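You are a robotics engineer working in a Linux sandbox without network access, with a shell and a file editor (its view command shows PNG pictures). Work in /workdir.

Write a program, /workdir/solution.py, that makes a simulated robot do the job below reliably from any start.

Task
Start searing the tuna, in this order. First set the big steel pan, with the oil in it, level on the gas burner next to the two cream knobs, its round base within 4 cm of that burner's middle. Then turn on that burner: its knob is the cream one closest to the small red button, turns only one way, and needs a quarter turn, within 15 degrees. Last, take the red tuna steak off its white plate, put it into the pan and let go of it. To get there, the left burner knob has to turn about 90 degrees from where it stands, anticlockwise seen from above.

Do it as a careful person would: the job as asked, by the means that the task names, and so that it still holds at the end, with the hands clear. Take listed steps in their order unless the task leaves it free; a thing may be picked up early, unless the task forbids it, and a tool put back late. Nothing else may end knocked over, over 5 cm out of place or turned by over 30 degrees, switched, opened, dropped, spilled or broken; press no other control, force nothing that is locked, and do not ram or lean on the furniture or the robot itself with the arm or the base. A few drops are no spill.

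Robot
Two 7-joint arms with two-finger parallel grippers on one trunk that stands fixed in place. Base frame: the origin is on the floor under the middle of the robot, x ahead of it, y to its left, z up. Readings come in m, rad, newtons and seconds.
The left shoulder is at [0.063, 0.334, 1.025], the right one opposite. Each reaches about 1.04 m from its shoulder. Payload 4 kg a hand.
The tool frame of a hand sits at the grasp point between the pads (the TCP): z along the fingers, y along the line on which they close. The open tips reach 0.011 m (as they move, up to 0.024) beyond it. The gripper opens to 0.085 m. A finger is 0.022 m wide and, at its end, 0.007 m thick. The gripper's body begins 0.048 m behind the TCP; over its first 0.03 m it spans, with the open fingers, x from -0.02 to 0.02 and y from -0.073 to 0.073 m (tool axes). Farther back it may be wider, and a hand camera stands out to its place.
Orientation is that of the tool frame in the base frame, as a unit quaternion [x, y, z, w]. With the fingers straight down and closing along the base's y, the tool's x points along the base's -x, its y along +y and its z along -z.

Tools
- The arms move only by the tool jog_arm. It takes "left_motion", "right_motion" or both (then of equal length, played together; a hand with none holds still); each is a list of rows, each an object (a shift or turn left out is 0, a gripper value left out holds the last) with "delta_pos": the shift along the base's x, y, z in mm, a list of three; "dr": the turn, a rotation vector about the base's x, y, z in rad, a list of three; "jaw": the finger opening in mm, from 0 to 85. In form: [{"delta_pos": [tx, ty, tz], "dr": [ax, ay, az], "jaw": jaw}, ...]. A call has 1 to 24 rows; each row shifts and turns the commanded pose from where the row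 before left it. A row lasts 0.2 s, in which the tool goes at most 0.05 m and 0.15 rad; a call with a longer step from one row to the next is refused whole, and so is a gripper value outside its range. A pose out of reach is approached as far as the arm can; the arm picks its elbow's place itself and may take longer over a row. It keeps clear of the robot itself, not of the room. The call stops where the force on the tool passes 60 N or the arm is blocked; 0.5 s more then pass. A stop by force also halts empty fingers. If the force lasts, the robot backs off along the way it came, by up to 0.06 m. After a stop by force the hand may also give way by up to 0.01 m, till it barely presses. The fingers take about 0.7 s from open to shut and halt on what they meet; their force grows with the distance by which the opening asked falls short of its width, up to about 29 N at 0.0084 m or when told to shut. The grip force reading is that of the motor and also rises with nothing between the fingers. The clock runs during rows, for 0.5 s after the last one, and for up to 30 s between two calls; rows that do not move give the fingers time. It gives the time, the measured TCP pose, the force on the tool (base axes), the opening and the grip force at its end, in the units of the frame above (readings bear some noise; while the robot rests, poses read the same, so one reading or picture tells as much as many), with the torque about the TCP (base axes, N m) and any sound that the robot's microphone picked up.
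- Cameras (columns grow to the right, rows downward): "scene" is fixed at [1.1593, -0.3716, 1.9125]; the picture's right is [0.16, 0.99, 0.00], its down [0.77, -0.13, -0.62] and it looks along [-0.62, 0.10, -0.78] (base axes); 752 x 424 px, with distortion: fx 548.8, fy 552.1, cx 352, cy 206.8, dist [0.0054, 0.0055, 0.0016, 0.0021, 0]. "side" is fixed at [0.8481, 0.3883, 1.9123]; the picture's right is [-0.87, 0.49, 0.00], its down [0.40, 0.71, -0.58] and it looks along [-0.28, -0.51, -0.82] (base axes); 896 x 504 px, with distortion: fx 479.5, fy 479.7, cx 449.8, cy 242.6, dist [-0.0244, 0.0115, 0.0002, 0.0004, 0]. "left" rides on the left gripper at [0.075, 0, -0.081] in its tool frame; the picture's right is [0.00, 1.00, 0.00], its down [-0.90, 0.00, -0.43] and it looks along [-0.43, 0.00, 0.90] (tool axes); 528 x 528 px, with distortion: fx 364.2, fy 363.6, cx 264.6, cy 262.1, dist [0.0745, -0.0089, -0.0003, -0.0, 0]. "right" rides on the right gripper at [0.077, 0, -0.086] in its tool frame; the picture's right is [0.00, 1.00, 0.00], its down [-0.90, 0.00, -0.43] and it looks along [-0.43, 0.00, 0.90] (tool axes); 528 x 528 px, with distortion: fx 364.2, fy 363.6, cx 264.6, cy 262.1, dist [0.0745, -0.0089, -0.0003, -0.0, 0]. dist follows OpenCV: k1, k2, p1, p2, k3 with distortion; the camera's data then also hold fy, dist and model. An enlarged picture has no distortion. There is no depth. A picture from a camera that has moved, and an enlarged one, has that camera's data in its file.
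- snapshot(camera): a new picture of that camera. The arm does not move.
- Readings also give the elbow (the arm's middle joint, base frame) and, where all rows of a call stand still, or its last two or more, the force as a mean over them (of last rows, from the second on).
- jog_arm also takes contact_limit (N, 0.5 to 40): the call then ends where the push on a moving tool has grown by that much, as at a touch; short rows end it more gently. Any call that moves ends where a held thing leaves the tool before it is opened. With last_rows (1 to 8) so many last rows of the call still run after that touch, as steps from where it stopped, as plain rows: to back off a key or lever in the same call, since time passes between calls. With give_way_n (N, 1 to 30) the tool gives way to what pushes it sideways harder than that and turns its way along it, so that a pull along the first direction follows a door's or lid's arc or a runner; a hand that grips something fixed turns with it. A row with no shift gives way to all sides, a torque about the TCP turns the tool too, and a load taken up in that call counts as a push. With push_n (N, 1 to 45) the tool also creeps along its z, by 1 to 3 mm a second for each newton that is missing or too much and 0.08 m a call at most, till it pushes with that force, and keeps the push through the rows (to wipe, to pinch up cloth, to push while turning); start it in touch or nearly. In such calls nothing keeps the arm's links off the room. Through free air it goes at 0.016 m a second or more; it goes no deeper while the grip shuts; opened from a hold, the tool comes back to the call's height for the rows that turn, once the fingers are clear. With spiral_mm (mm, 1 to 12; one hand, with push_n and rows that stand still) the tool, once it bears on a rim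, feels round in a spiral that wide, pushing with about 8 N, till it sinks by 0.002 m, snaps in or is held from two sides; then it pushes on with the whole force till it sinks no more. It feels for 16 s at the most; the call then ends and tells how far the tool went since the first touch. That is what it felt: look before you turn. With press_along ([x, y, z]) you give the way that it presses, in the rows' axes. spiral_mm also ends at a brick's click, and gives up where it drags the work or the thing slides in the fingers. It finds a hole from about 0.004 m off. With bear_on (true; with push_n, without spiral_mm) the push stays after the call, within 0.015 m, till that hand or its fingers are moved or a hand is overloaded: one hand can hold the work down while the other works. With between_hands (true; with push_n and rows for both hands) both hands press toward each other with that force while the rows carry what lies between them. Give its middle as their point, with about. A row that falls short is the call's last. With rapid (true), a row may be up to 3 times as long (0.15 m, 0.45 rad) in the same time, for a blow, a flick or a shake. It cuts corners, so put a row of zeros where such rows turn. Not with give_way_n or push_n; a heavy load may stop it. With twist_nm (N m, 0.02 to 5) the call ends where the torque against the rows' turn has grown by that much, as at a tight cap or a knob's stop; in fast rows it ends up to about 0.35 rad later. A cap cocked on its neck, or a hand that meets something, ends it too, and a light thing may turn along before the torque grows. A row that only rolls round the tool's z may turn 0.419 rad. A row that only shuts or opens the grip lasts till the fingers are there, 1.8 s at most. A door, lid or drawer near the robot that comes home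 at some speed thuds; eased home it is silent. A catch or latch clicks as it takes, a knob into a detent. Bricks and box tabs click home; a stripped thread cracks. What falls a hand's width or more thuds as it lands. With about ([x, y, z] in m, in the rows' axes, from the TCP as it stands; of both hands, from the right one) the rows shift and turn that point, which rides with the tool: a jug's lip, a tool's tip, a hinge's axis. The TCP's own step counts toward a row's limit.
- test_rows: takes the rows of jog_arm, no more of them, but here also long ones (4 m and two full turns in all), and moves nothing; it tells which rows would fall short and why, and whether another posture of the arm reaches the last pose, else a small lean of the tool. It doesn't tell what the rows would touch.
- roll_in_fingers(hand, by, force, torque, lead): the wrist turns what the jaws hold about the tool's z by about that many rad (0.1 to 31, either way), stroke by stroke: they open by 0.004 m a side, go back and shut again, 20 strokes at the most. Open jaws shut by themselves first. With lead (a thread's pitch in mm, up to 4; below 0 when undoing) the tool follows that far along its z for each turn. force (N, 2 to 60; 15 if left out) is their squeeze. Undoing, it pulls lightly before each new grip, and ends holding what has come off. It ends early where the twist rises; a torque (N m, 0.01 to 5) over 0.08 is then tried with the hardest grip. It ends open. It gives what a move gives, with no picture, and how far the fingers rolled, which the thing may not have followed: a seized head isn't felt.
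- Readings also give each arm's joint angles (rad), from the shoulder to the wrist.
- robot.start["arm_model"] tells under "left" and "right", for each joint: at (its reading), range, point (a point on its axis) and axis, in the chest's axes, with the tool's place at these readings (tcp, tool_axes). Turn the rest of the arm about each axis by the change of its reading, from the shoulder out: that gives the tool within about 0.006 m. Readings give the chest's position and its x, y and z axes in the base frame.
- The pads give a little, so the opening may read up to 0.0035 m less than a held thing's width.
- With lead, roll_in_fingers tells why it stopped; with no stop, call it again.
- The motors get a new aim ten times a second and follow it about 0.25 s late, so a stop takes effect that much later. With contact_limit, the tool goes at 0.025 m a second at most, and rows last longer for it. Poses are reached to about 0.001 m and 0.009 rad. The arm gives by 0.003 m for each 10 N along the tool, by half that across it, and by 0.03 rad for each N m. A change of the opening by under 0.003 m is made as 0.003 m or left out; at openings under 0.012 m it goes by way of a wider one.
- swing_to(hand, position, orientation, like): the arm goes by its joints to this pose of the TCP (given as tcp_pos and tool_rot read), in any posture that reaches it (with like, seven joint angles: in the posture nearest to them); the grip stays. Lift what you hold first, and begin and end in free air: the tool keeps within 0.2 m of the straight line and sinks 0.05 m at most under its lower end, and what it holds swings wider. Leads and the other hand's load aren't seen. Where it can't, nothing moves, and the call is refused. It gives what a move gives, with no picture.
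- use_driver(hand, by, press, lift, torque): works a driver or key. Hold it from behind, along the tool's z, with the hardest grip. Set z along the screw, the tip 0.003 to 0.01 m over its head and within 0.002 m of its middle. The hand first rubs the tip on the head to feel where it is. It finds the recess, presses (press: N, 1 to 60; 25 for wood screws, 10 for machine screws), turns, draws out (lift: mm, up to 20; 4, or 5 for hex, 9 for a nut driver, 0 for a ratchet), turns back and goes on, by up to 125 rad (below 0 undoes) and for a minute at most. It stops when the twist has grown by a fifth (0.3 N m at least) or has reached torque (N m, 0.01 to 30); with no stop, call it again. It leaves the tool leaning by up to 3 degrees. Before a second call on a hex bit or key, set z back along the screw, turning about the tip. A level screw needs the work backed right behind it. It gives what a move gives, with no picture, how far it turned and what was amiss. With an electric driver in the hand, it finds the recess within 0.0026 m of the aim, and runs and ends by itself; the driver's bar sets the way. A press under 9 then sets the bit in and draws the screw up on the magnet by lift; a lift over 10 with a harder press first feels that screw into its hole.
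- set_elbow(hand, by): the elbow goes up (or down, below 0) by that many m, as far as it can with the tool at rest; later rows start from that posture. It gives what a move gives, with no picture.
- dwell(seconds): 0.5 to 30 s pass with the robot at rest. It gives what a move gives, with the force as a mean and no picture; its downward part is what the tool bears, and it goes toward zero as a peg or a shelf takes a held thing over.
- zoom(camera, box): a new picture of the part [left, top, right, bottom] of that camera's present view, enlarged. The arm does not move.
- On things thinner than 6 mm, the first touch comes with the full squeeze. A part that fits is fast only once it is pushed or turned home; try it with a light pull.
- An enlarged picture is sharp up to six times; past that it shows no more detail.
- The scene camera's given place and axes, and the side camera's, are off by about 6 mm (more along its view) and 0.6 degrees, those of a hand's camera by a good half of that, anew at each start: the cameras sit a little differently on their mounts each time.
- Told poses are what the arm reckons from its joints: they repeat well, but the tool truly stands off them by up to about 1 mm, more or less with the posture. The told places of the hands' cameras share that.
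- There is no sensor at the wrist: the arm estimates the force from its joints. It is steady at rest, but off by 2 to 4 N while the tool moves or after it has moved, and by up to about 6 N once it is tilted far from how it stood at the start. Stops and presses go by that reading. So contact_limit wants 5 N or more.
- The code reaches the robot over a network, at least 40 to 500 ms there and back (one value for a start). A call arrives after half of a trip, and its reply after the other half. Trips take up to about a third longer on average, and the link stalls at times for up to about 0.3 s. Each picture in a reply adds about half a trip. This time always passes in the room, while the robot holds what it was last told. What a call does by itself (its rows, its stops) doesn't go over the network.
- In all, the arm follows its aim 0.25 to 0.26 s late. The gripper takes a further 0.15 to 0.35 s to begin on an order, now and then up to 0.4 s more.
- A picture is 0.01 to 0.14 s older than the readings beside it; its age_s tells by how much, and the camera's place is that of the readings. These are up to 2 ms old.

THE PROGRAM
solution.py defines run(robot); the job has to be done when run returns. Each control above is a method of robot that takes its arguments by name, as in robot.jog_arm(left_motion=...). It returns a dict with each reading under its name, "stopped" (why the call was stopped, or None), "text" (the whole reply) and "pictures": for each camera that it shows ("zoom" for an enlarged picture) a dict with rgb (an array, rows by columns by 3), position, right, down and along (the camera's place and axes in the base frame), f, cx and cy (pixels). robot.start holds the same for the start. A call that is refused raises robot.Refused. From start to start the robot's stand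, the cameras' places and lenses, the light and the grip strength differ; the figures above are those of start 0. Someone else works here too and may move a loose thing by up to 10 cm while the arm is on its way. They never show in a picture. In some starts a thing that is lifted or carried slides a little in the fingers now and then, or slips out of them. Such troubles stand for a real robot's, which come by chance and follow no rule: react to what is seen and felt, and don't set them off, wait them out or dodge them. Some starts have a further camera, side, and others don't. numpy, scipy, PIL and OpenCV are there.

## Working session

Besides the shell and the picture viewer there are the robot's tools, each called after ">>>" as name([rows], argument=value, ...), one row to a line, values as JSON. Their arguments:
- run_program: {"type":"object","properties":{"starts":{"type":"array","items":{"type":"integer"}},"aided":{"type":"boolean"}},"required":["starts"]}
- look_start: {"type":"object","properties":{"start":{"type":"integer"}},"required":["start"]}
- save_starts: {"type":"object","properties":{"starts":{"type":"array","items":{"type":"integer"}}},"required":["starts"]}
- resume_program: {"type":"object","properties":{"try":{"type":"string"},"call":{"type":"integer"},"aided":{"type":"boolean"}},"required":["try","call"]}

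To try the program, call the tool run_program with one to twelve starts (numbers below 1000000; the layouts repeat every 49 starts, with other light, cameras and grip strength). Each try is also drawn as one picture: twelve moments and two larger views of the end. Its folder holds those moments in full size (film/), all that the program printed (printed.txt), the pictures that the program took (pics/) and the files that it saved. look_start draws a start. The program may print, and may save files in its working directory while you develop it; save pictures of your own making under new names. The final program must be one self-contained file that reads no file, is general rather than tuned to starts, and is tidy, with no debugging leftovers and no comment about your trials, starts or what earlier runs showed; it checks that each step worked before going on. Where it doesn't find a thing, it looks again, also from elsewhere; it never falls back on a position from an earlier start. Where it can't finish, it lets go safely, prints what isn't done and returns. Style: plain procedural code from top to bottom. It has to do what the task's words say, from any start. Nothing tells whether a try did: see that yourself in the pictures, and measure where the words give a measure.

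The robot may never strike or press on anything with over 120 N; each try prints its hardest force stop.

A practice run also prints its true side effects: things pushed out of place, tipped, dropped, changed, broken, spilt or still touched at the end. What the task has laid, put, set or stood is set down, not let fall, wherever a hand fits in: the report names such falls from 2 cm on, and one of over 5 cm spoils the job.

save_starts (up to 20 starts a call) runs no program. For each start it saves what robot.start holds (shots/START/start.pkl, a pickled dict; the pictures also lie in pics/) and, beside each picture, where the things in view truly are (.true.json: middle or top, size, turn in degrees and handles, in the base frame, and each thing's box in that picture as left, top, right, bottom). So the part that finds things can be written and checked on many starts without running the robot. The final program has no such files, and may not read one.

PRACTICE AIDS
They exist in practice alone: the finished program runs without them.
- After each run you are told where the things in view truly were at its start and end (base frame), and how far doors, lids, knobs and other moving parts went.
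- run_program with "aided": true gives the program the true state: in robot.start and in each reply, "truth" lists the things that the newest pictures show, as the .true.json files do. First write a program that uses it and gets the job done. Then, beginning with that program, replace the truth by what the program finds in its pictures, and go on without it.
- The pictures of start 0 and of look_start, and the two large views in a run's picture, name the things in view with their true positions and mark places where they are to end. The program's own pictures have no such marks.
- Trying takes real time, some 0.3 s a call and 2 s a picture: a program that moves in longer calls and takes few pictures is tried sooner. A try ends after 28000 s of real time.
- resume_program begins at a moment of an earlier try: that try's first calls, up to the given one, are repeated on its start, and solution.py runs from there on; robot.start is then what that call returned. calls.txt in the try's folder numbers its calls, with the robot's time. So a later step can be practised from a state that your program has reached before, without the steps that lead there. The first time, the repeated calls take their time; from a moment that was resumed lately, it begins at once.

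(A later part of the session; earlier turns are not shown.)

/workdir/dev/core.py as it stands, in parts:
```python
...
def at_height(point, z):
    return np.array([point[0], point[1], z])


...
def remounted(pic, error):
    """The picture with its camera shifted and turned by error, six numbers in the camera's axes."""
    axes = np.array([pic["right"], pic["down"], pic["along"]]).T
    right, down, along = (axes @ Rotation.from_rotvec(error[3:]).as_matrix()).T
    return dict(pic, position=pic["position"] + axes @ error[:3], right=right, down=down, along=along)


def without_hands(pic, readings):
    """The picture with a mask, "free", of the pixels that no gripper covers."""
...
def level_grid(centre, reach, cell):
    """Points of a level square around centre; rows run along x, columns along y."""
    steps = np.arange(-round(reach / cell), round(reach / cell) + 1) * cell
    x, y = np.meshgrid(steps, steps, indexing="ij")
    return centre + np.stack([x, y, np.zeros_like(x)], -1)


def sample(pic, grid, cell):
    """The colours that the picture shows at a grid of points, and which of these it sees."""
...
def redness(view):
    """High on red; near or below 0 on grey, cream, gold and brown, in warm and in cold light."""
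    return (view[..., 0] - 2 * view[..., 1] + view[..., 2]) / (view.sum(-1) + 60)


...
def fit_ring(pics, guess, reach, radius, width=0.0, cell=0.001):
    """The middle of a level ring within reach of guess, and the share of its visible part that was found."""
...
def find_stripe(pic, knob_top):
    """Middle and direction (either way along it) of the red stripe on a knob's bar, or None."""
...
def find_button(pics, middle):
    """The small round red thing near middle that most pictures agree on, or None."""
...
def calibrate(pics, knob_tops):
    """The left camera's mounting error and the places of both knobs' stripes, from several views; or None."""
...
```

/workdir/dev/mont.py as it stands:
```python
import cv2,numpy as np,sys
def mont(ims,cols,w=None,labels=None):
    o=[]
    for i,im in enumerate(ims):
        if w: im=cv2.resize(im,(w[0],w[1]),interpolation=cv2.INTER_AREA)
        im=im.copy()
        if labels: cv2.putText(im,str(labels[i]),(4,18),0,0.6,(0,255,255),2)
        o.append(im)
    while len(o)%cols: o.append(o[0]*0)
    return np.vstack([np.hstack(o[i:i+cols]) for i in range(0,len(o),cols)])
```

>>> run_program(starts=[212,3313,4414,15515,26616,137717,248818,359919,461020,572121,683222,794323])

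```text
start 212: the program ran to its end; ended at 129 s after 79 calls; force stops 0; side effects: none; picture: runs/022_start212/film.png
truly, at the start (base frame, m): saute pan middle [0.408, -0.356, 0.993], turned -142.0 degrees; left burner top [0.493, -0.037, 0.932], turned -90.0 degrees; left burner knob middle [0.555, 0.175, 0.926], turned to 0.0 degrees (shut 0.0, open 180.0); tuna steak middle [0.521, 0.385, 0.928]; saute pan top [0.485, -0.295, 0.935], turned -90.0 degrees; right burner knob middle [0.435, 0.175, 0.926], turned to 0.0 degrees (shut 0.0, open 180.0); burner grate middle [0.493, -0.037, 0.92], turned -89.0 degrees; drip bowl middle [0.493, -0.037, 0.893], turned -90.0 degrees; burner grate middle [0.493, -0.321, 0.92], turned -90.0 degrees; peppered tuna plate middle [0.515, 0.385, 0.922], turned -70.0 degrees; drip bowl middle [0.493, -0.321, 0.893], turned -90.0 degrees; pilot igniter button middle [0.642, 0.175, 0.923], slid to -0.0 (shut 0.0, open 0.005)
truly, at the end (base frame, m): saute pan middle [0.419, -0.104, 0.993], turned -141.0 degrees; left burner top [0.493, -0.037, 0.932], turned -90.0 degrees; left burner knob middle [0.555, 0.175, 0.926], turned to 89.7 degrees (shut 0.0, open 180.0); tuna steak middle [0.489, -0.041, 0.949]; saute pan top [0.495, -0.042, 0.935], turned -89.0 degrees; burner grate middle [0.493, -0.037, 0.92], turned -89.0 degrees; right burner knob middle [0.435, 0.175, 0.926], turned to 0.0 degrees (shut 0.0, open 180.0); burner grate middle [0.493, -0.321, 0.92], turned -90.0 degrees; drip bowl middle [0.493, -0.321, 0.893], turned -90.0 degrees; pilot igniter button middle [0.642, 0.175, 0.923], slid to -0.0 (shut 0.0, open 0.005); tongs middle [0.74, 0.015, 0.925], turned -86.0 degrees
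truly, parts that move: left burner knob turns from 0 (shut) to 180 (open) degrees: 0 at the start, 0 to 89.7 on the way, 89.7 at the end; right burner knob turns from 0 (shut) to 180 (open) degrees: 0 at the start, 0 to 0 on the way, 0 at the end; pilot igniter button slides from 0 (shut) to 5 (open) mm: -0 at the start, -0 to -0 on the way, -0 at the end; timer dial turns from 0 (shut) to 240 (open) degrees: 0 at the start, 0 to 0 on the way, 0 at the end; timer start button slides from 0 (shut) to 2 (open) mm: -0 at the start, -0 to -0 on the way, -0 at the end
Done: the tuna lies in the pan on the lit burner.

start 3313: the program ran to its end; ended at 130 s after 79 calls; force stops 0; side effects: none; picture: runs/022_start3313/film.png
truly, at the start (base frame, m): saute pan middle [0.357, -0.406, 0.993], turned -142.0 degrees; left burner top [0.443, -0.087, 0.932], turned -90.0 degrees; left burner knob middle [0.505, 0.125, 0.926], turned to 0.0 degrees (shut 0.0, open 180.0); tuna steak middle [0.471, 0.335, 0.928]; saute pan top [0.435, -0.345, 0.935], turned -90.0 degrees; right burner knob middle [0.385, 0.125, 0.926], turned to 0.0 degrees (shut 0.0, open 180.0); burner grate middle [0.443, -0.087, 0.92], turned -89.0 degrees; drip bowl middle [0.443, -0.087, 0.893], turned -90.0 degrees; peppered tuna plate middle [0.465, 0.335, 0.922], turned -70.0 degrees; burner grate middle [0.443, -0.371, 0.92], turned -90.0 degrees; pilot igniter button middle [0.592, 0.125, 0.923], slid to -0.0 (shut 0.0, open 0.005); drip bowl middle [0.443, -0.371, 0.893], turned -90.0 degrees
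truly, at the end (base frame, m): saute pan middle [0.368, -0.154, 0.993], turned -142.0 degrees; left burner top [0.443, -0.087, 0.932], turned -90.0 degrees; left burner knob middle [0.505, 0.125, 0.926], turned to 89.7 degrees (shut 0.0, open 180.0); tuna steak middle [0.44, -0.092, 0.949]; saute pan top [0.446, -0.093, 0.935], turned -90.0 degrees; burner grate middle [0.443, -0.087, 0.92], turned -89.0 degrees; drip bowl middle [0.443, -0.087, 0.893], turned -90.0 degrees; burner grate middle [0.443, -0.371, 0.92], turned -90.0 degrees; right burner knob middle [0.385, 0.125, 0.926], turned to 0.0 degrees (shut 0.0, open 180.0); drip bowl middle [0.443, -0.371, 0.893], turned -90.0 degrees; pilot igniter button middle [0.592, 0.125, 0.923], slid to -0.0 (shut 0.0, open 0.005); tongs middle [0.69, -0.035, 0.925], turned -86.0 degrees
truly, parts that move: left burner knob turns from 0 (shut) to 180 (open) degrees: 0 at the start, 0 to 89.7 on the way, 89.7 at the end; right burner knob turns from 0 (shut) to 180 (open) degrees: 0 at the start, 0 to 0 on the way, 0 at the end; pilot igniter button slides from 0 (shut) to 5 (open) mm: -0 at the start, -0 to -0 on the way, -0 at the end; timer dial turns from 0 (shut) to 240 (open) degrees: 0 at the start, 0 to 0 on the way, 0 at the end; timer start button slides from 0 (shut) to 2 (open) mm: -0 at the start, -0 to -0 on the way, -0 at the end
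Done: the tuna lies in the pan on the lit burner.

start 4414: the program ran to its end; ended at 131 s after 79 calls; force stops 0; side effects: none; picture: runs/022_start4414/film.png
truly, at the start (base frame, m): saute pan middle [0.408, -0.356, 0.993], turned -142.0 degrees; left burner top [0.493, -0.037, 0.932], turned -90.0 degrees; left burner knob middle [0.555, 0.175, 0.926], turned to 0.0 degrees (shut 0.0, open 180.0); tuna steak middle [0.521, 0.385, 0.928]; saute pan top [0.485, -0.295, 0.935], turned -90.0 degrees; right burner knob middle [0.435, 0.175, 0.926], turned to 0.0 degrees (shut 0.0, open 180.0); burner grate middle [0.493, -0.037, 0.92], turned -89.0 degrees; drip bowl middle [0.493, -0.037, 0.893], turned -90.0 degrees; burner grate middle [0.493, -0.321, 0.92], turned -90.0 degrees; drip bowl middle [0.493, -0.321, 0.893], turned -90.0 degrees; pilot igniter button middle [0.642, 0.175, 0.923], slid to -0.0 (shut 0.0, open 0.005); peppered tuna plate middle [0.515, 0.385, 0.922], turned -70.0 degrees
truly, at the end (base frame, m): saute pan middle [0.415, -0.103, 0.993], turned -142.0 degrees; left burner top [0.493, -0.037, 0.932], turned -90.0 degrees; left burner knob middle [0.555, 0.175, 0.926], turned to 90.0 degrees (shut 0.0, open 180.0); tuna steak middle [0.488, -0.039, 0.949]; saute pan top [0.493, -0.043, 0.935], turned -90.0 degrees; burner grate middle [0.493, -0.037, 0.92], turned -89.0 degrees; drip bowl middle [0.493, -0.037, 0.893], turned -90.0 degrees; right burner knob middle [0.435, 0.175, 0.926], turned to 0.0 degrees (shut 0.0, open 180.0); burner grate middle [0.493, -0.321, 0.92], turned -90.0 degrees; drip bowl middle [0.493, -0.321, 0.893], turned -90.0 degrees; pilot igniter button middle [0.642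, 0.175, 0.923], slid to -0.0 (shut 0.0, open 0.005); tongs middle [0.74, 0.015, 0.925], turned -86.0 degrees
truly, parts that move: left burner knob turns from 0 (shut) to 180 (open) degrees: 0 at the start, 0 to 90 on the way, 90 at the end; right burner knob turns from 0 (shut) to 180 (open) degrees: 0 at the start, 0 to 0 on the way, 0 at the end; pilot igniter button slides from 0 (shut) to 5 (open) mm: -0 at the start, -0 to -0 on the way, -0 at the end; timer dial turns from 0 (shut) to 240 (open) degrees: 0 at the start, 0 to 0 on the way, 0 at the end; timer start button slides from 0 (shut) to 2 (open) mm: -0 at the start, -0 to -0 on the way, -0 at the end; oven mode dial turns from 0 (shut) to 270 (open) degrees: 0 at the start, 0 to 0 on the way, 0 at the end
Done: the tuna lies in the pan on the lit burner.

start 15515: the program ran to its end; ended at 132 s after 79 calls; force stops 0; side effects: none; picture: runs/022_start15515/film.png
truly, at the start (base frame, m): saute pan middle [0.457, -0.406, 0.993], turned -142.0 degrees; left burner top [0.543, -0.087, 0.932], turned -90.0 degrees; left burner knob middle [0.605, 0.125, 0.926], turned to 0.0 degrees (shut 0.0, open 180.0); tuna steak middle [0.571, 0.335, 0.928]; saute pan top [0.535, -0.345, 0.935], turned -90.0 degrees; right burner knob middle [0.485, 0.125, 0.926], turned to 0.0 degrees (shut 0.0, open 180.0); burner grate middle [0.543, -0.087, 0.92], turned -89.0 degrees; drip bowl middle [0.543, -0.087, 0.893], turned -90.0 degrees; burner grate middle [0.543, -0.371, 0.92], turned -90.0 degrees
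truly, at the end (base frame, m): saute pan middle [0.468, -0.154, 0.993], turned -142.0 degrees; left burner top [0.543, -0.087, 0.932], turned -90.0 degrees; left burner knob middle [0.605, 0.125, 0.926], turned to 89.7 degrees (shut 0.0, open 180.0); tuna steak middle [0.539, -0.092, 0.949]; saute pan top [0.546, -0.093, 0.935], turned -90.0 degrees; burner grate middle [0.543, -0.087, 0.92], turned -89.0 degrees; drip bowl middle [0.543, -0.087, 0.893], turned -90.0 degrees; right burner knob middle [0.485, 0.125, 0.926], turned to 0.0 degrees (shut 0.0, open 180.0); burner grate middle [0.543, -0.371, 0.92], turned -90.0 degrees; drip bowl middle [0.543, -0.371, 0.893], turned -90.0 degrees; pilot igniter button middle [0.692, 0.125, 0.923], slid to -0.0 (shut 0.0, open 0.005); tongs middle [0.79, -0.035, 0.925], turned -86.0 degrees
truly, parts that move: left burner knob turns from 0 (shut) to 180 (open) degrees: 0 at the start, 0 to 89.7 on the way, 89.7 at the end; right burner knob turns from 0 (shut) to 180 (open) degrees: 0 at the start, 0 to 0 on the way, 0 at the end; pilot igniter button slides from 0 (shut) to 5 (open) mm: -0 at the start, -0 to -0 on the way, -0 at the end; timer dial turns from 0 (shut) to 240 (open) degrees: 0 at the start, 0 to 0 on the way, 0 at the end; timer start button slides from 0 (shut) to 2 (open) mm: -0 at the start, -0 to -0 on the way, -0 at the end; top island drawer slides from 0 (shut) to 475 (open) mm: 0 at the start, 0 to 0 on the way, 0 at the end; oven mode dial turns from 0 (shut) to 270 (open) degrees: 0 at the start, 0 to 0 on the way, 0 at the end
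Done: the tuna lies in the pan on the lit burner.

start 26616: the program ran to its end; ended at 168 s after 80 calls; force stops 0; side effects: none; picture: runs/022_start26616/film.png
truly, at the start (base frame, m): saute pan middle [0.457, -0.406, 0.993], turned -142.0 degrees; left burner top [0.543, -0.087, 0.932], turned -90.0 degrees; left burner knob middle [0.605, 0.125, 0.926], turned to 0.0 degrees (shut 0.0, open 180.0); tuna steak middle [0.571, 0.335, 0.928]; saute pan top [0.535, -0.345, 0.935], turned -90.0 degrees; right burner knob middle [0.485, 0.125, 0.926], turned to 0.0 degrees (shut 0.0, open 180.0); burner grate middle [0.543, -0.087, 0.92], turned -89.0 degrees; drip bowl middle [0.543, -0.087, 0.893], turned -90.0 degrees; burner grate middle [0.543, -0.371, 0.92], turned -90.0 degrees
truly, at the end (base frame, m): saute pan middle [0.467, -0.154, 0.993], turned -142.0 degrees; left burner top [0.543, -0.087, 0.932], turned -90.0 degrees; left burner knob middle [0.605, 0.125, 0.926], turned to 89.9 degrees (shut 0.0, open 180.0); tuna steak middle [0.542, -0.092, 0.949]; saute pan top [0.545, -0.093, 0.935], turned -90.0 degrees; burner grate middle [0.543, -0.087, 0.92], turned -89.0 degrees; drip bowl middle [0.543, -0.087, 0.893], turned -90.0 degrees; right burner knob middle [0.485, 0.125, 0.926], turned to 0.0 degrees (shut 0.0, open 180.0); burner grate middle [0.543, -0.371, 0.92], turned -90.0 degrees; drip bowl middle [0.543, -0.371, 0.893], turned -90.0 degrees; pilot igniter button middle [0.692, 0.125, 0.923], slid to -0.0 (shut 0.0, open 0.005); tongs middle [0.79, -0.035, 0.925], turned -86.0 degrees
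truly, parts that move: left burner knob turns from 0 (shut) to 180 (open) degrees: 0 at the start, 0 to 89.9 on the way, 89.9 at the end; right burner knob turns from 0 (shut) to 180 (open) degrees: 0 at the start, 0 to 0 on the way, 0 at the end; pilot igniter button slides from 0 (shut) to 5 (open) mm: -0 at the start, -0 to -0 on the way, -0 at the end; timer dial turns from 0 (shut) to 240 (open) degrees: 0 at the start, 0 to 0 on the way, 0 at the end; timer start button slides from 0 (shut) to 2 (open) mm: -0 at the start, -0 to -0 on the way, -0 at the end; oven mode dial turns from 0 (shut) to 270 (open) degrees: 0 at the start, 0 to 0 on the way, 0 at the end
Done: the tuna lies in the pan on the lit burner.

start 137717: the program ran to its end; ended at 140 s after 80 calls; force stops 0; side effects: none; picture: runs/022_start137717/film.png
truly, at the start (base frame, m): saute pan middle [0.457, -0.406, 0.993], turned -142.0 degrees; left burner top [0.543, -0.087, 0.932], turned -90.0 degrees; left burner knob middle [0.605, 0.125, 0.926], turned to 0.0 degrees (shut 0.0, open 180.0); tuna steak middle [0.571, 0.335, 0.928]; saute pan top [0.535, -0.345, 0.935], turned -90.0 degrees; right burner knob middle [0.485, 0.125, 0.926], turned to 0.0 degrees (shut 0.0, open 180.0); burner grate middle [0.543, -0.087, 0.92], turned -89.0 degrees; burner grate middle [0.543, -0.371, 0.92], turned -90.0 degrees; peppered tuna plate middle [0.565, 0.335, 0.922], turned -70.0 degrees; drip bowl middle [0.543, -0.087, 0.893], turned -90.0 degrees
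truly, at the end (base frame, m): saute pan middle [0.468, -0.154, 0.993], turned -142.0 degrees; left burner top [0.543, -0.087, 0.932], turned -90.0 degrees; left burner knob middle [0.605, 0.125, 0.926], turned to 89.2 degrees (shut 0.0, open 180.0); tuna steak middle [0.541, -0.09, 0.949]; saute pan top [0.545, -0.093, 0.935], turned -90.0 degrees; burner grate middle [0.543, -0.087, 0.92], turned -89.0 degrees; drip bowl middle [0.543, -0.087, 0.893], turned -90.0 degrees; right burner knob middle [0.485, 0.125, 0.926], turned to 0.0 degrees (shut 0.0, open 180.0); burner grate middle [0.543, -0.371, 0.92], turned -90.0 degrees; drip bowl middle [0.543, -0.371, 0.893], turned -90.0 degrees; pilot igniter button middle [0.692, 0.125, 0.923], slid to -0.0 (shut 0.0, open 0.005); tongs middle [0.79, -0.035, 0.925], turned -86.0 degrees
truly, parts that move: left burner knob turns from 0 (shut) to 180 (open) degrees: 0 at the start, 0 to 89.3 on the way, 89.2 at the end; right burner knob turns from 0 (shut) to 180 (open) degrees: 0 at the start, 0 to 0 on the way, 0 at the end; pilot igniter button slides from 0 (shut) to 5 (open) mm: -0 at the start, -0 to -0 on the way, -0 at the end; timer dial turns from 0 (shut) to 240 (open) degrees: 0 at the start, 0 to 0 on the way, 0 at the end; timer start button slides from 0 (shut) to 2 (open) mm: -0 at the start, -0 to -0 on the way, -0 at the end; top island drawer slides from 0 (shut) to 475 (open) mm: 0 at the start, 0 to 0 on the way, 0 at the end; oven mode dial turns from 0 (shut) to 270 (open) degrees: 0 at the start, 0 to 0 on the way, 0 at the end
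Done: the tuna lies in the pan on the lit burner.

start 248818: the program ran to its end; ended at 139 s after 79 calls; force stops 0; side effects: none; picture: runs/022_start248818/film.png
truly, at the start (base frame, m): saute pan middle [0.407, -0.406, 0.993], turned -142.0 degrees; left burner top [0.493, -0.087, 0.932], turned -90.0 degrees; left burner knob middle [0.555, 0.125, 0.926], turned to 0.0 degrees (shut 0.0, open 180.0); tuna steak middle [0.521, 0.335, 0.928]; saute pan top [0.485, -0.345, 0.935], turned -90.0 degrees; right burner knob middle [0.435, 0.125, 0.926], turned to 0.0 degrees (shut 0.0, open 180.0); burner grate middle [0.493, -0.087, 0.92], turned -89.0 degrees; drip bowl middle [0.493, -0.087, 0.893], turned -90.0 degrees; burner grate middle [0.493, -0.371, 0.92], turned -90.0 degrees; pilot igniter button middle [0.642, 0.125, 0.923], slid to -0.0 (shut 0.0, open 0.005); peppered tuna plate middle [0.515, 0.335, 0.922], turned -70.0 degrees; drip bowl middle [0.493, -0.371, 0.893], turned -90.0 degrees
truly, at the end (base frame, m): saute pan middle [0.415, -0.154, 0.993], turned -142.0 degrees; left burner top [0.493, -0.087, 0.932], turned -90.0 degrees; left burner knob middle [0.555, 0.125, 0.926], turned to 90.0 degrees (shut 0.0, open 180.0); tuna steak middle [0.488, -0.092, 0.949]; saute pan top [0.493, -0.093, 0.935], turned -90.0 degrees; burner grate middle [0.493, -0.087, 0.92], turned -89.0 degrees; drip bowl middle [0.493, -0.087, 0.893], turned -90.0 degrees; right burner knob middle [0.435, 0.125, 0.926], turned to 0.0 degrees (shut 0.0, open 180.0); burner grate middle [0.493, -0.371, 0.92], turned -90.0 degrees; drip bowl middle [0.493, -0.371, 0.893], turned -90.0 degrees; pilot igniter button middle [0.642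, 0.125, 0.923], slid to -0.0 (shut 0.0, open 0.005); tongs middle [0.74, -0.035, 0.925], turned -86.0 degrees
truly, parts that move: left burner knob turns from 0 (shut) to 180 (open) degrees: 0 at the start, 0 to 90 on the way, 90 at the end; right burner knob turns from 0 (shut) to 180 (open) degrees: 0 at the start, 0 to 0 on the way, 0 at the end; pilot igniter button slides from 0 (shut) to 5 (open) mm: -0 at the start, -0 to -0 on the way, -0 at the end; timer dial turns from 0 (shut) to 240 (open) degrees: 0 at the start, 0 to 0 on the way, 0 at the end; timer start button slides from 0 (shut) to 2 (open) mm: -0 at the start, -0 to -0 on the way, -0 at the end; oven mode dial turns from 0 (shut) to 270 (open) degrees: 0 at the start, 0 to 0 on the way, 0 at the end
Done: the tuna lies in the pan on the lit burner.

start 359919: the program ran to its end; ended at 159 s after 79 calls; force stops 0; side effects: none; picture: runs/022_start359919/film.png
truly, at the start (base frame, m): saute pan middle [0.357, -0.406, 0.993], turned -142.0 degrees; left burner top [0.443, -0.087, 0.932], turned -90.0 degrees; left burner knob middle [0.505, 0.125, 0.926], turned to 0.0 degrees (shut 0.0, open 180.0); tuna steak middle [0.471, 0.335, 0.928]; saute pan top [0.435, -0.345, 0.935], turned -90.0 degrees; right burner knob middle [0.385, 0.125, 0.926], turned to 0.0 degrees (shut 0.0, open 180.0); burner grate middle [0.443, -0.087, 0.92], turned -89.0 degrees; drip bowl middle [0.443, -0.087, 0.893], turned -90.0 degrees; pilot igniter button middle [0.592, 0.125, 0.923], slid to -0.0 (shut 0.0, open 0.005); burner grate middle [0.443, -0.371, 0.92], turned -90.0 degrees; peppered tuna plate middle [0.465, 0.335, 0.922], turned -70.0 degrees; drip bowl middle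 [0.443, -0.371, 0.893], turned -90.0 degrees
truly, at the end (base frame, m): saute pan middle [0.367, -0.155, 0.993], turned -142.0 degrees; left burner top [0.443, -0.087, 0.932], turned -90.0 degrees; left burner knob middle [0.505, 0.125, 0.926], turned to 89.5 degrees (shut 0.0, open 180.0); tuna steak middle [0.44, -0.094, 0.949]; saute pan top [0.445, -0.094, 0.935], turned -90.0 degrees; burner grate middle [0.443, -0.087, 0.92], turned -89.0 degrees; burner grate middle [0.443, -0.371, 0.92], turned -90.0 degrees; drip bowl middle [0.443, -0.087, 0.893], turned -90.0 degrees; right burner knob middle [0.385, 0.125, 0.926], turned to 0.0 degrees (shut 0.0, open 180.0); drip bowl middle [0.443, -0.371, 0.893], turned -90.0 degrees; pilot igniter button middle [0.592, 0.125, 0.923], slid to -0.0 (shut 0.0, open 0.005); tongs middle [0.69, -0.035, 0.925], turned -86.0 degrees
truly, parts that move: left burner knob turns from 0 (shut) to 180 (open) degrees: 0 at the start, 0 to 89.5 on the way, 89.5 at the end; right burner knob turns from 0 (shut) to 180 (open) degrees: 0 at the start, 0 to 0 on the way, 0 at the end; pilot igniter button slides from 0 (shut) to 5 (open) mm: -0 at the start, -0 to -0 on the way, -0 at the end; timer dial turns from 0 (shut) to 240 (open) degrees: 0 at the start, 0 to 0 on the way, 0 at the end; timer start button slides from 0 (shut) to 2 (open) mm: -0 at the start, -0 to -0 on the way, -0 at the end
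Done: the tuna lies in the pan on the lit burner.

start 461020: the program ran to its end; ended at 143 s after 79 calls; force stops 0; side effects: none; picture: runs/022_start461020/film.png
truly, at the start (base frame, m): saute pan middle [0.408, -0.356, 0.993], turned -142.0 degrees; left burner top [0.493, -0.037, 0.932], turned -90.0 degrees; left burner knob middle [0.555, 0.175, 0.926], turned to 0.0 degrees (shut 0.0, open 180.0); tuna steak middle [0.521, 0.385, 0.928]; saute pan top [0.485, -0.295, 0.935], turned -90.0 degrees; right burner knob middle [0.435, 0.175, 0.926], turned to 0.0 degrees (shut 0.0, open 180.0); burner grate middle [0.493, -0.037, 0.92], turned -89.0 degrees; burner grate middle [0.493, -0.321, 0.92], turned -90.0 degrees; drip bowl middle [0.493, -0.037, 0.893], turned -90.0 degrees; drip bowl middle [0.493, -0.321, 0.893], turned -90.0 degrees; pilot igniter button middle [0.642, 0.175, 0.923], slid to -0.0 (shut 0.0, open 0.005); peppered tuna plate middle [0.515, 0.385, 0.922], turned -70.0 degrees
truly, at the end (base frame, m): saute pan middle [0.416, -0.103, 0.993], turned -142.0 degrees; left burner top [0.493, -0.037, 0.932], turned -90.0 degrees; left burner knob middle [0.555, 0.175, 0.926], turned to 90.3 degrees (shut 0.0, open 180.0); tuna steak middle [0.49, -0.04, 0.949]; saute pan top [0.494, -0.042, 0.935], turned -90.0 degrees; burner grate middle [0.493, -0.037, 0.92], turned -89.0 degrees; drip bowl middle [0.493, -0.037, 0.893], turned -90.0 degrees; right burner knob middle [0.435, 0.175, 0.926], turned to 0.0 degrees (shut 0.0, open 180.0); burner grate middle [0.493, -0.321, 0.92], turned -90.0 degrees; drip bowl middle [0.493, -0.321, 0.893], turned -90.0 degrees; pilot igniter button middle [0.642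, 0.175, 0.923], slid to -0.0 (shut 0.0, open 0.005); tongs middle [0.74, 0.015, 0.925], turned -86.0 degrees
truly, parts that move: left burner knob turns from 0 (shut) to 180 (open) degrees: 0 at the start, 0 to 90.3 on the way, 90.3 at the end; right burner knob turns from 0 (shut) to 180 (open) degrees: 0 at the start, 0 to 0 on the way, 0 at the end; pilot igniter button slides from 0 (shut) to 5 (open) mm: -0 at the start, -0 to -0 on the way, -0 at the end; timer dial turns from 0 (shut) to 240 (open) degrees: 0 at the start, 0 to 0 on the way, 0 at the end; timer start button slides from 0 (shut) to 2 (open) mm: -0 at the start, -0 to -0 on the way, -0 at the end; oven mode dial turns from 0 (shut) to 270 (open) degrees: 0 at the start, 0 to 0 on the way, 0 at the end
Done: the tuna lies in the pan on the lit burner.

start 572121: the program ran to its end; ended at 140 s after 79 calls; force stops 0; side effects: none; picture: runs/022_start572121/film.png
truly, at the start (base frame, m): saute pan middle [0.407, -0.406, 0.993], turned -142.0 degrees; left burner top [0.493, -0.087, 0.932], turned -90.0 degrees; left burner knob middle [0.555, 0.125, 0.926], turned to 0.0 degrees (shut 0.0, open 180.0); tuna steak middle [0.521, 0.335, 0.928]; saute pan top [0.485, -0.345, 0.935], turned -90.0 degrees; right burner knob middle [0.435, 0.125, 0.926], turned to 0.0 degrees (shut 0.0, open 180.0); burner grate middle [0.493, -0.087, 0.92], turned -89.0 degrees; burner grate middle [0.493, -0.371, 0.92], turned -90.0 degrees; drip bowl middle [0.493, -0.087, 0.893], turned -90.0 degrees; peppered tuna plate middle [0.515, 0.335, 0.922], turned -70.0 degrees; drip bowl middle [0.493, -0.371, 0.893], turned -90.0 degrees; pilot igniter button middle [0.642,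 0.125, 0.923], slid to -0.0 (shut 0.0, open 0.005)
truly, at the end (base frame, m): saute pan middle [0.415, -0.153, 0.993], turned -142.0 degrees; left burner top [0.493, -0.087, 0.932], turned -90.0 degrees; left burner knob middle [0.555, 0.125, 0.926], turned to 90.1 degrees (shut 0.0, open 180.0); tuna steak middle [0.487, -0.093, 0.949]; saute pan top [0.492, -0.093, 0.935], turned -90.0 degrees; burner grate middle [0.493, -0.087, 0.92], turned -89.0 degrees; drip bowl middle [0.493, -0.087, 0.893], turned -90.0 degrees; right burner knob middle [0.435, 0.125, 0.926], turned to 0.0 degrees (shut 0.0, open 180.0); burner grate middle [0.493, -0.371, 0.92], turned -90.0 degrees; drip bowl middle [0.493, -0.371, 0.893], turned -90.0 degrees; pilot igniter button middle [0.642, 0.125, 0.923], slid to -0.0 (shut 0.0, open 0.005); tongs middle [0.74, -0.035, 0.925], turned -86.0 degrees
truly, parts that move: left burner knob turns from 0 (shut) to 180 (open) degrees: 0 at the start, 0 to 90.1 on the way, 90.1 at the end; right burner knob turns from 0 (shut) to 180 (open) degrees: 0 at the start, 0 to 0 on the way, 0 at the end; pilot igniter button slides from 0 (shut) to 5 (open) mm: -0 at the start, -0 to -0 on the way, -0 at the end; timer dial turns from 0 (shut) to 240 (open) degrees: 0 at the start, 0 to 0 on the way, 0 at the end; timer start button slides from 0 (shut) to 2 (open) mm: -0 at the start, -0 to -0 on the way, -0 at the end; oven mode dial turns from 0 (shut) to 270 (open) degrees: 0 at the start, 0 to 0 on the way, 0 at the end
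Done: the tuna lies in the pan on the lit burner.

start 683222: the program ran to its end; ended at 75 s after 48 calls; force stops 0; side effects: none; picture: runs/022_start683222/film.png
truly, at the start (base frame, m): saute pan middle [0.457, -0.406, 0.993], turned -142.0 degrees; left burner top [0.543, -0.087, 0.932], turned -90.0 degrees; left burner knob middle [0.605, 0.125, 0.926], turned to 0.0 degrees (shut 0.0, open 180.0); tuna steak middle [0.571, 0.335, 0.928]; saute pan top [0.535, -0.345, 0.935], turned -90.0 degrees; right burner knob middle [0.485, 0.125, 0.926], turned to 0.0 degrees (shut 0.0, open 180.0); burner grate middle [0.543, -0.087, 0.92], turned -89.0 degrees; drip bowl middle [0.543, -0.087, 0.893], turned -90.0 degrees; burner grate middle [0.543, -0.371, 0.92], turned -90.0 degrees; peppered tuna plate middle [0.565, 0.335, 0.922], turned -70.0 degrees
truly, at the end (base frame, m): saute pan middle [0.457, -0.406, 0.993], turned -142.0 degrees; left burner top [0.543, -0.087, 0.932], turned -90.0 degrees; left burner knob middle [0.605, 0.125, 0.926], turned to 0.0 degrees (shut 0.0, open 180.0); tuna steak middle [0.571, 0.335, 0.928]; saute pan top [0.535, -0.345, 0.935], turned -90.0 degrees; burner grate middle [0.543, -0.371, 0.92], turned -90.0 degrees; peppered tuna plate middle [0.565, 0.335, 0.922], turned -70.0 degrees; drip bowl middle [0.543, -0.371, 0.893], turned -90.0 degrees; right burner knob middle [0.485, 0.125, 0.926], turned to 0.0 degrees (shut 0.0, open 180.0); burner grate middle [0.543, -0.087, 0.92], turned -89.0 degrees; drip bowl middle [0.543, -0.087, 0.893], turned -90.0 degrees
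truly, parts that move: left burner knob turns from 0 (shut) to 180 (open) degrees: 0 at the start, 0 to 0 on the way, 0 at the end; right burner knob turns from 0 (shut) to 180 (open) degrees: 0 at the start, 0 to 0 on the way, 0 at the end; pilot igniter button slides from 0 (shut) to 5 (open) mm: -0 at the start, -0 to -0 on the way, -0 at the end; timer dial turns from 0 (shut) to 240 (open) degrees: 0 at the start, 0 to 0 on the way, 0 at the end; timer start button slides from 0 (shut) to 2 (open) mm: -0 at the start, -0 to -0 on the way, -0 at the end; top island drawer slides from 0 (shut) to 475 (open) mm: 0 at the start, 0 to 0 on the way, 0 at the end; oven mode dial turns from 0 (shut) to 270 (open) degrees: 0 at the start, 0 to 0 on the way, 0 at the end
Not done: set the pan on the burner; turn the burner on; put the tuna into the pan on the burner

start 794323: the program ran to its end; ended at 145 s after 80 calls; force stops 0; side effects: none; picture: runs/022_start794323/film.png
truly, at the start (base frame, m): saute pan middle [0.407, -0.406, 0.993], turned -142.0 degrees; left burner top [0.493, -0.087, 0.932], turned -90.0 degrees; left burner knob middle [0.555, 0.125, 0.926], turned to 0.0 degrees (shut 0.0, open 180.0); tuna steak middle [0.521, 0.335, 0.928]; saute pan top [0.485, -0.345, 0.935], turned -90.0 degrees; right burner knob middle [0.435, 0.125, 0.926], turned to 0.0 degrees (shut 0.0, open 180.0); burner grate middle [0.493, -0.087, 0.92], turned -89.0 degrees; burner grate middle [0.493, -0.371, 0.92], turned -90.0 degrees; drip bowl middle [0.493, -0.087, 0.893], turned -90.0 degrees; pilot igniter button middle [0.642, 0.125, 0.923], slid to -0.0 (shut 0.0, open 0.005); drip bowl middle [0.493, -0.371, 0.893], turned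 -90.0 degrees; peppered tuna plate middle [0.515, 0.335, 0.922], turned -70.0 degrees
truly, at the end (base frame, m): saute pan middle [0.42, -0.156, 0.993], turned -142.0 degrees; left burner top [0.493, -0.087, 0.932], turned -90.0 degrees; left burner knob middle [0.555, 0.125, 0.926], turned to 89.9 degrees (shut 0.0, open 180.0); tuna steak middle [0.492, -0.094, 0.949]; saute pan top [0.498, -0.095, 0.935], turned -90.0 degrees; burner grate middle [0.493, -0.087, 0.92], turned -89.0 degrees; right burner knob middle [0.435, 0.125, 0.926], turned to 0.0 degrees (shut 0.0, open 180.0); burner grate middle [0.493, -0.371, 0.92], turned -90.0 degrees; drip bowl middle [0.493, -0.371, 0.893], turned -90.0 degrees; pilot igniter button middle [0.642, 0.125, 0.923], slid to -0.0 (shut 0.0, open 0.005); tongs middle [0.74, -0.035, 0.925], turned -86.0 degrees
truly, parts that move: left burner knob turns from 0 (shut) to 180 (open) degrees: 0 at the start, 0 to 89.9 on the way, 89.9 at the end; right burner knob turns from 0 (shut) to 180 (open) degrees: 0 at the start, 0 to 0 on the way, 0 at the end; pilot igniter button slides from 0 (shut) to 5 (open) mm: -0 at the start, -0 to -0 on the way, -0 at the end; timer dial turns from 0 (shut) to 240 (open) degrees: 0 at the start, 0 to 0 on the way, 0 at the end; timer start button slides from 0 (shut) to 2 (open) mm: -0 at the start, -0 to -0 on the way, -0 at the end; oven mode dial turns from 0 (shut) to 270 (open) degrees: 0 at the start, 0 to 0 on the way, 0 at the end
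Done: the tuna lies in the pan on the lit burner.
```

```bash
cd /workdir/runs/022_start683222; ls pics | grep png | tr '\n' ' '; cat pics/000_scene.json | head -c 900; cat ../../dev/common.py; python3 -c "
from PIL import Image, ImageDraw
import glob
fs=sorted(glob.glob('pics/*.png'))
W=Image.new('RGB',(1800,300*((len(fs)+5)//6)))
for i,f in enumerate(fs):
    im=Image.open(f); im.thumbnail((300,300)); W.paste(im,((i%6)*300,(i//6)*300)); ImageDraw.Draw(W).text(((i%6)*300+3,(i//6)*300+3),f[5:],fill=(255,255,0))
W.save('/tmp/a.png')
"
```

```text
000_left.png 000_right.png 000_scene.png 000_side.png 005_left.png 008_left.png 010_left.png 013_left.png 015_left.png 017_left.png 020_left.png 023_left.png 025_left.png 028_left.png 030_scene.png 031_side.png 034_left.png 036_left.png 038_left.png 041_left.png 044_left.png 046_left.png 049_left.png 052_left.png 054_left.png 057_left.png 059_scene.png 060_side.png {"position": [1.0647, -0.005, 1.9889], "right": [-0.3595, 0.9331, 0.0], "down": [0.7649, 0.2947, -0.5727], "along": [-0.5344, -0.2059, -0.8197], "f": 558.9, "cx": 352.0, "cy": 206.8, "fy": 562.2, "dist": [0.0054, 0.0055, 0.0016, 0.0021, 0], "model": "radial", "age_s": 0.042}import json,glob,pickle,os
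import numpy as np,cv2
from mont import mont
def starts(): return sorted(int(x) for x in os.listdir('/workdir/shots'))
def truth(i):
    T={}
    for f in glob.glob(f'/workdir/shots/{i}/pics/*.true.json'):
        for t in json.load(open(f))['things']:
            T[t['name']+('T' if 'top' in t else '')]=t
    return T
def start(i): return pickle.load(open(f'/workdir/shots/{i}/start.pkl','rb'))
from base import project
def ortho(c,ctr,z,half,res,grid=None):
    n=int(2*half/res)
    a=(np.arange(n)-(n-1)/2)*res
    X,Y=np.meshgrid(ctr[0]+a,ctr[1]+a,indexing='ij')
    uv=project(c,np.stack([X,Y,X*0+z],-1)).astype(np.float32)
    im=cv2.remap(np.ascontiguousarray(c['rgb'][...,::-1]),uv[...,0],uv[...,1],cv2.INTER_CUBIC)
    if grid:
        for g in np.arange(-int(half/grid),int(half/grid)+1):
            k=int(round(g*grid/res+(n-1)/2))
            o=im.copy()
            cv2.line(o,(k,0),(k,n),(255,255,0) if g else (0,255,0),1);cv2.line(o,(0,k),(n,k),(255,255,0) if g else (0,255,0),1)
            im=cv2.addWeighted(im,.65,o,.35,0)
    return im
def L(run,name):
    d=glob.glob(f'/workdir/runs/{run:03d}_*')[0]
    return pickle.load(open(f'{d}/{name}.pkl','rb'))
```

View /tmp/a.png

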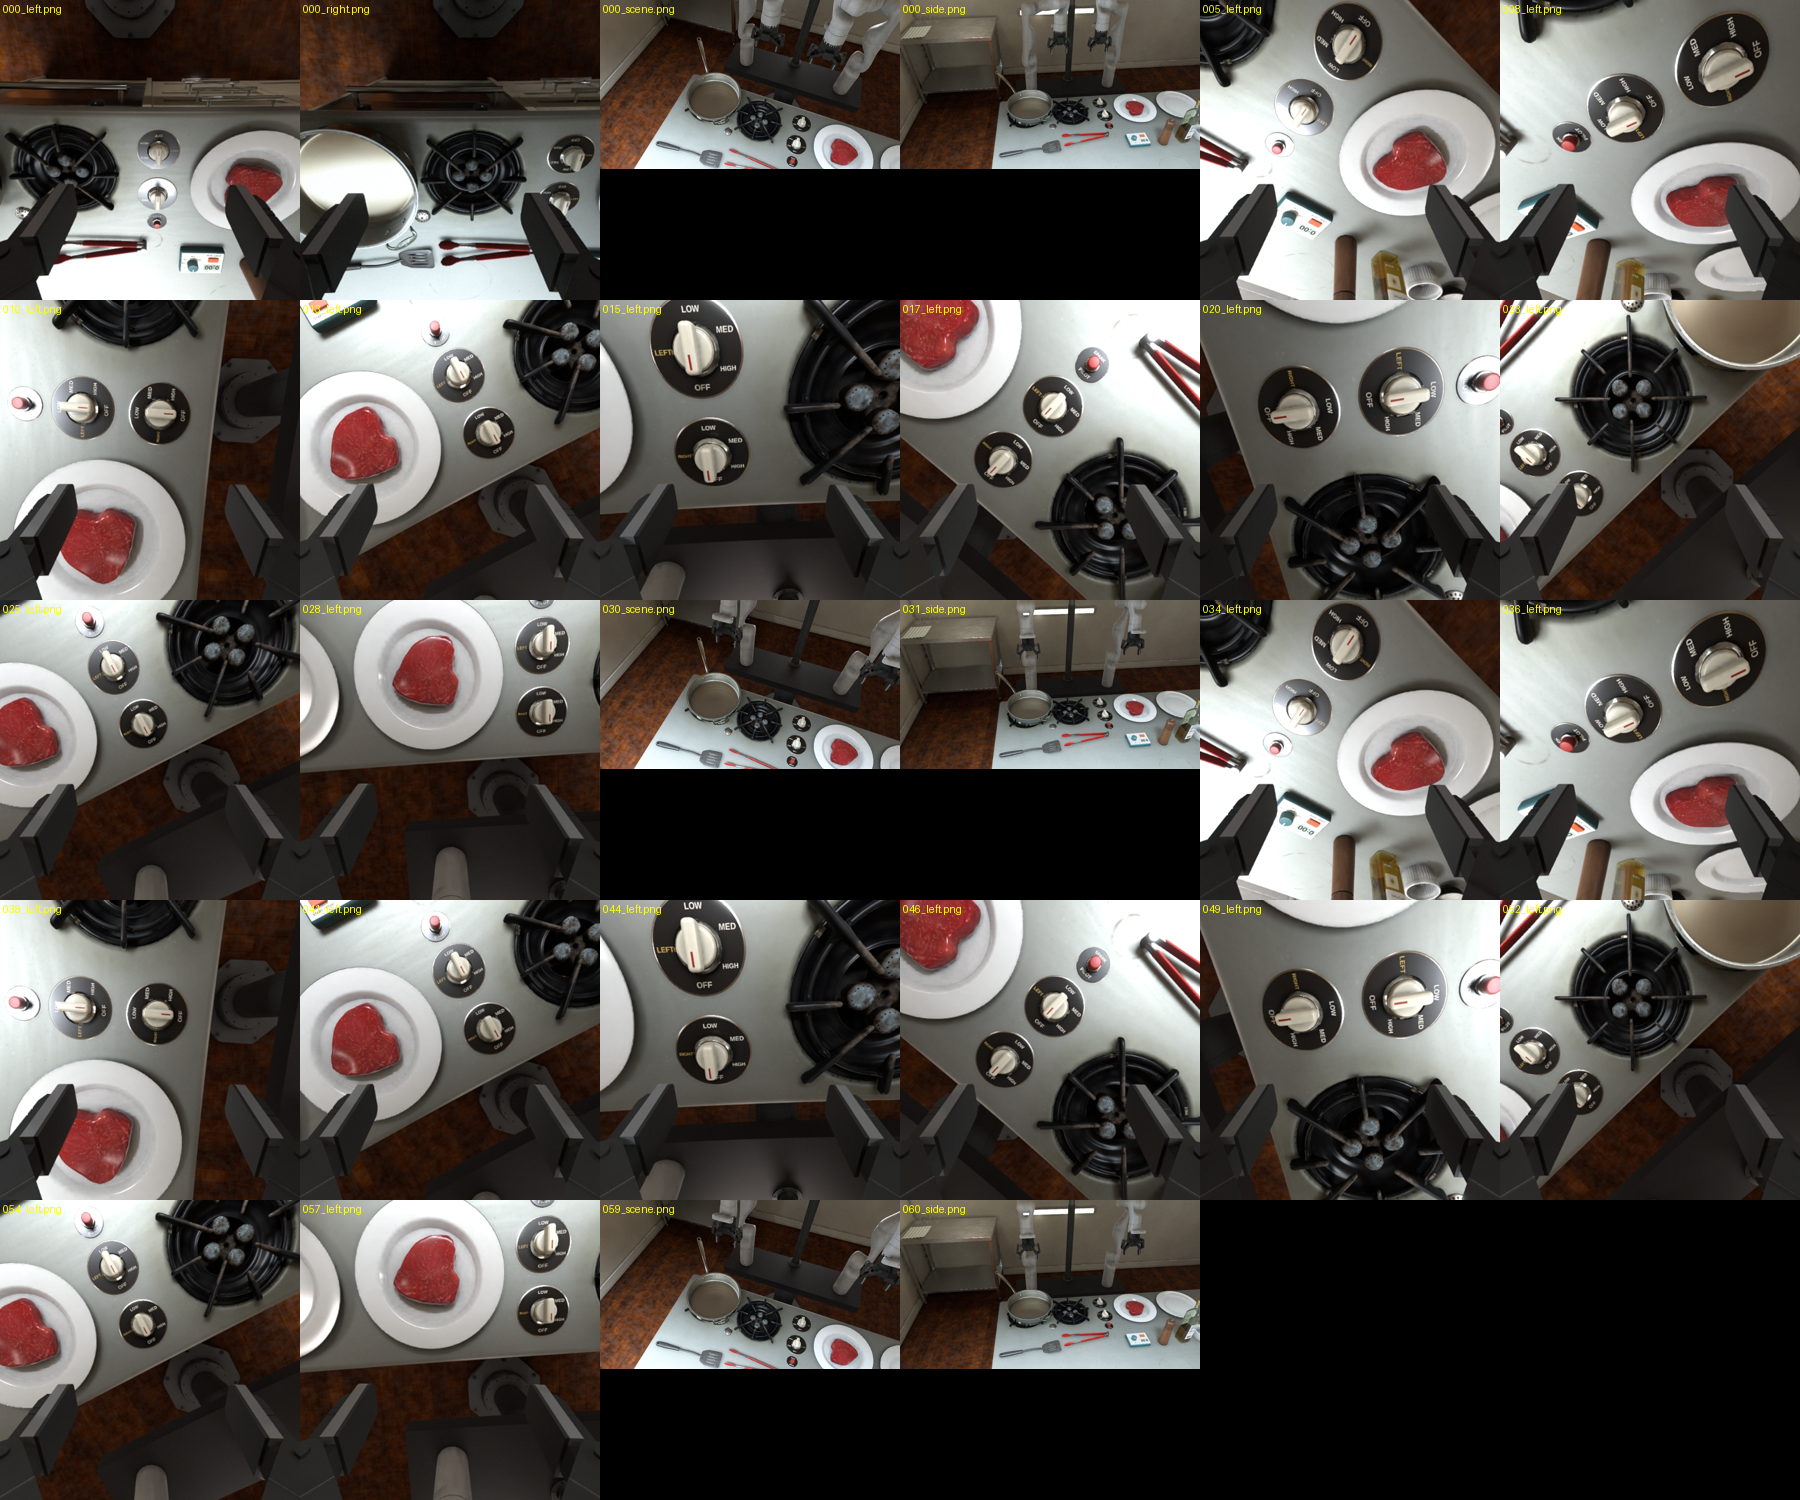

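```bash
cd /workdir/dev; cat > offl.py <<'E'
import json,glob,pickle,os,numpy as np,cv2
from scipy.spatial.transform import Rotation
import core as C
CAM=np.array([[0,1,0],[-.903,0,-.43],[-.43,0,.903]]).T
def load(f,width=0.085):
    p=json.load(open(f[:-4]+'.json'))
    for k in ('position','right','down','along'): p[k]=np.array(p[k])
    p['rgb']=cv2.imread(f)[...,::-1].copy()
    if 'left' in f or 'right' in f:
        R=Rotation.from_matrix(np.array([p['right'],p['down'],p['along']]).T@CAM.T)
        t=p['position']-R.apply([.076,0,-.084])
        rd={h+k:v for h in C.HANDS for k,v in (('_tcp_pos',t),('_tool_rot',R.as_quat()),('_gripper_width',width))}
        return C.without_hands(p,rd)
    return dict(p,free=np.ones(p['rgb'].shape[:2],np.uint8))
def lefts(d): return sorted(glob.glob(d+'/pics/*_left.png'))
E
cat > t6.py <<'E'
from offl import *
import sys
from scipy import ndimage
from multiprocessing import Pool
def one(d):
    pics=[load(f) for f in lefts(d)[1:8]]
    p=pics[-1]; R=np.array([p['right'],p['down'],p['along']]).T@CAM.T
    mid=p['position']+0.22*R@C.CLEAR_SIGHT
    B=np.array([.443+.05*round((mid[0]-.445)/.05),-.137+.05*round((mid[1]-.075)/.05),0])
    tops=[mid+[-.06,0,0],mid+[.06,0,0]]
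    n=[sum(C.find_stripe(p,t) is not None for p in pics) for t in tops]
    cal=C.calibrate(pics,tops)
    if cal is None: return '%s nocal %s'%(d,n)
    pics=[C.remounted(p,cal[0]) for p in pics]; z=cal[1][:,2].mean()-C.KNOB_HEIGHT
    b=C.find_button(pics,C.at_height(mid,z+C.BUTTON_HEIGHT))
    g=C.level_grid(B+[.149,.212,.928],.005,.001); r=[]
    for p in pics:
        v,s=C.sample(p,g,.001); r.append('%3d'%(100*np.median(C.redness(v))) if s.all() else '  -')
    sh=[C.fit_ring(pics,C.at_height(s,z+.001),.02,C.DIAL_RADIUS,cell=.0005)[1] for s in cal[1]]
    return '%-16s n%s z%.4f rings %.2f %.2f red%s button %s'%(d[14:],n,z,*sh,''.join(r),None if b is None else (1000*(b-B-[.149,.212,0]))[:2].round())
ds=[d for a in sys.argv[1:] for d in sorted(glob.glob('/workdir/runs/%s_*'%a))]
with Pool(6) as P: print('\n'.join(P.map(one,ds)))
E
python3 t6.py 016 018 021 022
```

```text
016_start10      n[7, 7] z0.9094 rings 0.90 0.84 red 18 27 18 20  - 22  - button [-4.  0.]
016_start11      n[7, 7] z0.9110 rings 0.93 0.82 red 15 26 13 13  - 20 13 button [-3.  1.]
016_start12      n[7, 7] z0.9112 rings 0.88 0.80 red 16 26 15 14  - 21 14 button [-4. -0.]
016_start5       n[7, 7] z0.9095 rings 0.94 0.83 red 14 25 13 13  - 18 12 button [-3.  1.]
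016_start6       n[7, 7] z0.9104 rings 0.93 0.85 red 17 29 16 15  - 24 15 button [-3. -1.]
016_start7       n[7, 7] z0.9103 rings 0.93 0.84 red 17 28 15 15  - 22 14 button [-3. -0.]
016_start8       n[7, 7] z0.9100 rings 0.92 0.87 red 18 26 18 18  - 24 18 button [-3.  0.]
016_start9       n[7, 7] z0.9098 rings 0.95 0.84 red 13 25 11 10  - 19 10 button [-4. -0.]
018_start100     n[7, 7] z0.9099 rings 0.91 0.82 red 16 27 14 14  - 19  - button [-4.  1.]
018_start101     n[7, 7] z0.9096 rings 0.95 0.81 red 13 26 10 10  - 17  - button [-1.  1.]
018_start102     n[7, 7] z0.9108 rings 0.91 0.84 red 18 29 16 15  - 23 15 button [-3.  0.]
018_start103     n[7, 7] z0.9104 rings 0.93 0.85 red 17 26 15 14  - 20 15 button [-4.  1.]
018_start104     n[7, 7] z0.9102 rings 0.92 0.91 red 30 29 30 29  - 30 29 button [-3. -1.]
018_start105     n[7, 7] z0.9094 rings 0.92 0.82 red 18 29 14 13  - 19 13 button [-0. -1.]
018_start106     n[7, 7] z0.9104 rings 0.94 0.83 red 16 28 14 14  - 22 13 button [-3. -0.]
018_start107     n[7, 7] z0.9113 rings 0.91 0.82 red 18 29 15 13  - 22  - button [-3. -1.]
018_start108     n[7, 7] z0.9106 rings 0.89 0.86 red 26 33 25 26  - 28 26 button [-3. -0.]
018_start109     n[7, 7] z0.9117 rings 0.94 0.82 red 15 27 13 11  - 19 12 button [-4.  0.]
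018_start110     n[7, 7] z0.9106 rings 0.89 0.79 red 16 27 13 11  - 18  - button [-4. -1.]
018_start111     n[7, 7] z0.9106 rings 0.94 0.87 red 19 28 18 16  - 23 16 button [-3. -0.]
021_start19      n[7, 7] z0.9112 rings 0.91 0.88 red 26 26 25 27  - 27 26 button [-4. -1.]
021_start20      n[7, 7] z0.9103 rings 0.90 0.80 red 17 26 16 15  - 22 15 button [-4.  1.]
021_start21      n[7, 7] z0.9099 rings 0.92 0.86 red 20 27 19 21  - 25  - button [-3.  0.]
021_start24      n[7, 7] z0.9101 rings 0.93 0.86 red 20 28 18 18  - 24 18 button [-3.  0.]
022_start137717  n[7, 7] z0.9106 rings 0.93 0.85 red 15 29 14 12  - 20 12 button [-3.  0.]
022_start15515   n[7, 7] z0.9100 rings 0.93 0.82 red 13 26 11 10  - 18 10 button [-3. -1.]
022_start212     n[7, 7] z0.9103 rings 0.94 0.86 red 17 28 15 15  - 23 14 button [-1. -1.]
022_start248818  n[7, 7] z0.9104 rings 0.92 0.81 red 16 29 14 13  - 21  - button [-3. -1.]
022_start26616   n[7, 7] z0.9106 rings 0.95 0.82 red 14 27 12 11  - 18  - button [-3.  1.]
022_start3313    n[7, 7] z0.9101 rings 0.90 0.87 red 29 30 29 29  - 27 28 button [-3. -1.]
022_start359919  n[7, 7] z0.9107 rings 0.94 0.83 red 15 28 13 12  - 20 12 button [-3. -0.]
022_start4414    n[7, 7] z0.9098 rings 0.93 0.85 red 18 30 17 15  - 24 15 button [-3. -1.]
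022_start461020  n[7, 7] z0.9107 rings 0.91 0.81 red 15 27 12 11  - 17 11 button [-2. -0.]
022_start572121  n[7, 7] z0.9105 rings 0.92 0.89 red 30 30 31 30  - 30  - button [-3. -1.]
022_start683222  n[7, 7] z0.9104 rings 0.95 0.78 red 11 24 10  8  - 17 10 button [-3. -2.]
022_start794323  n[7, 7] z0.9101 rings 0.95 0.85 red 16 29 15 13  - 24 13 button [-2. -0.]
```

>>> save_starts(starts=[683222])

```text
shots/683222: start.pkl, pics/000_scene.true.json, pics/000_right.true.json, pics/000_left.true.json, pics/000_side.true.json
```

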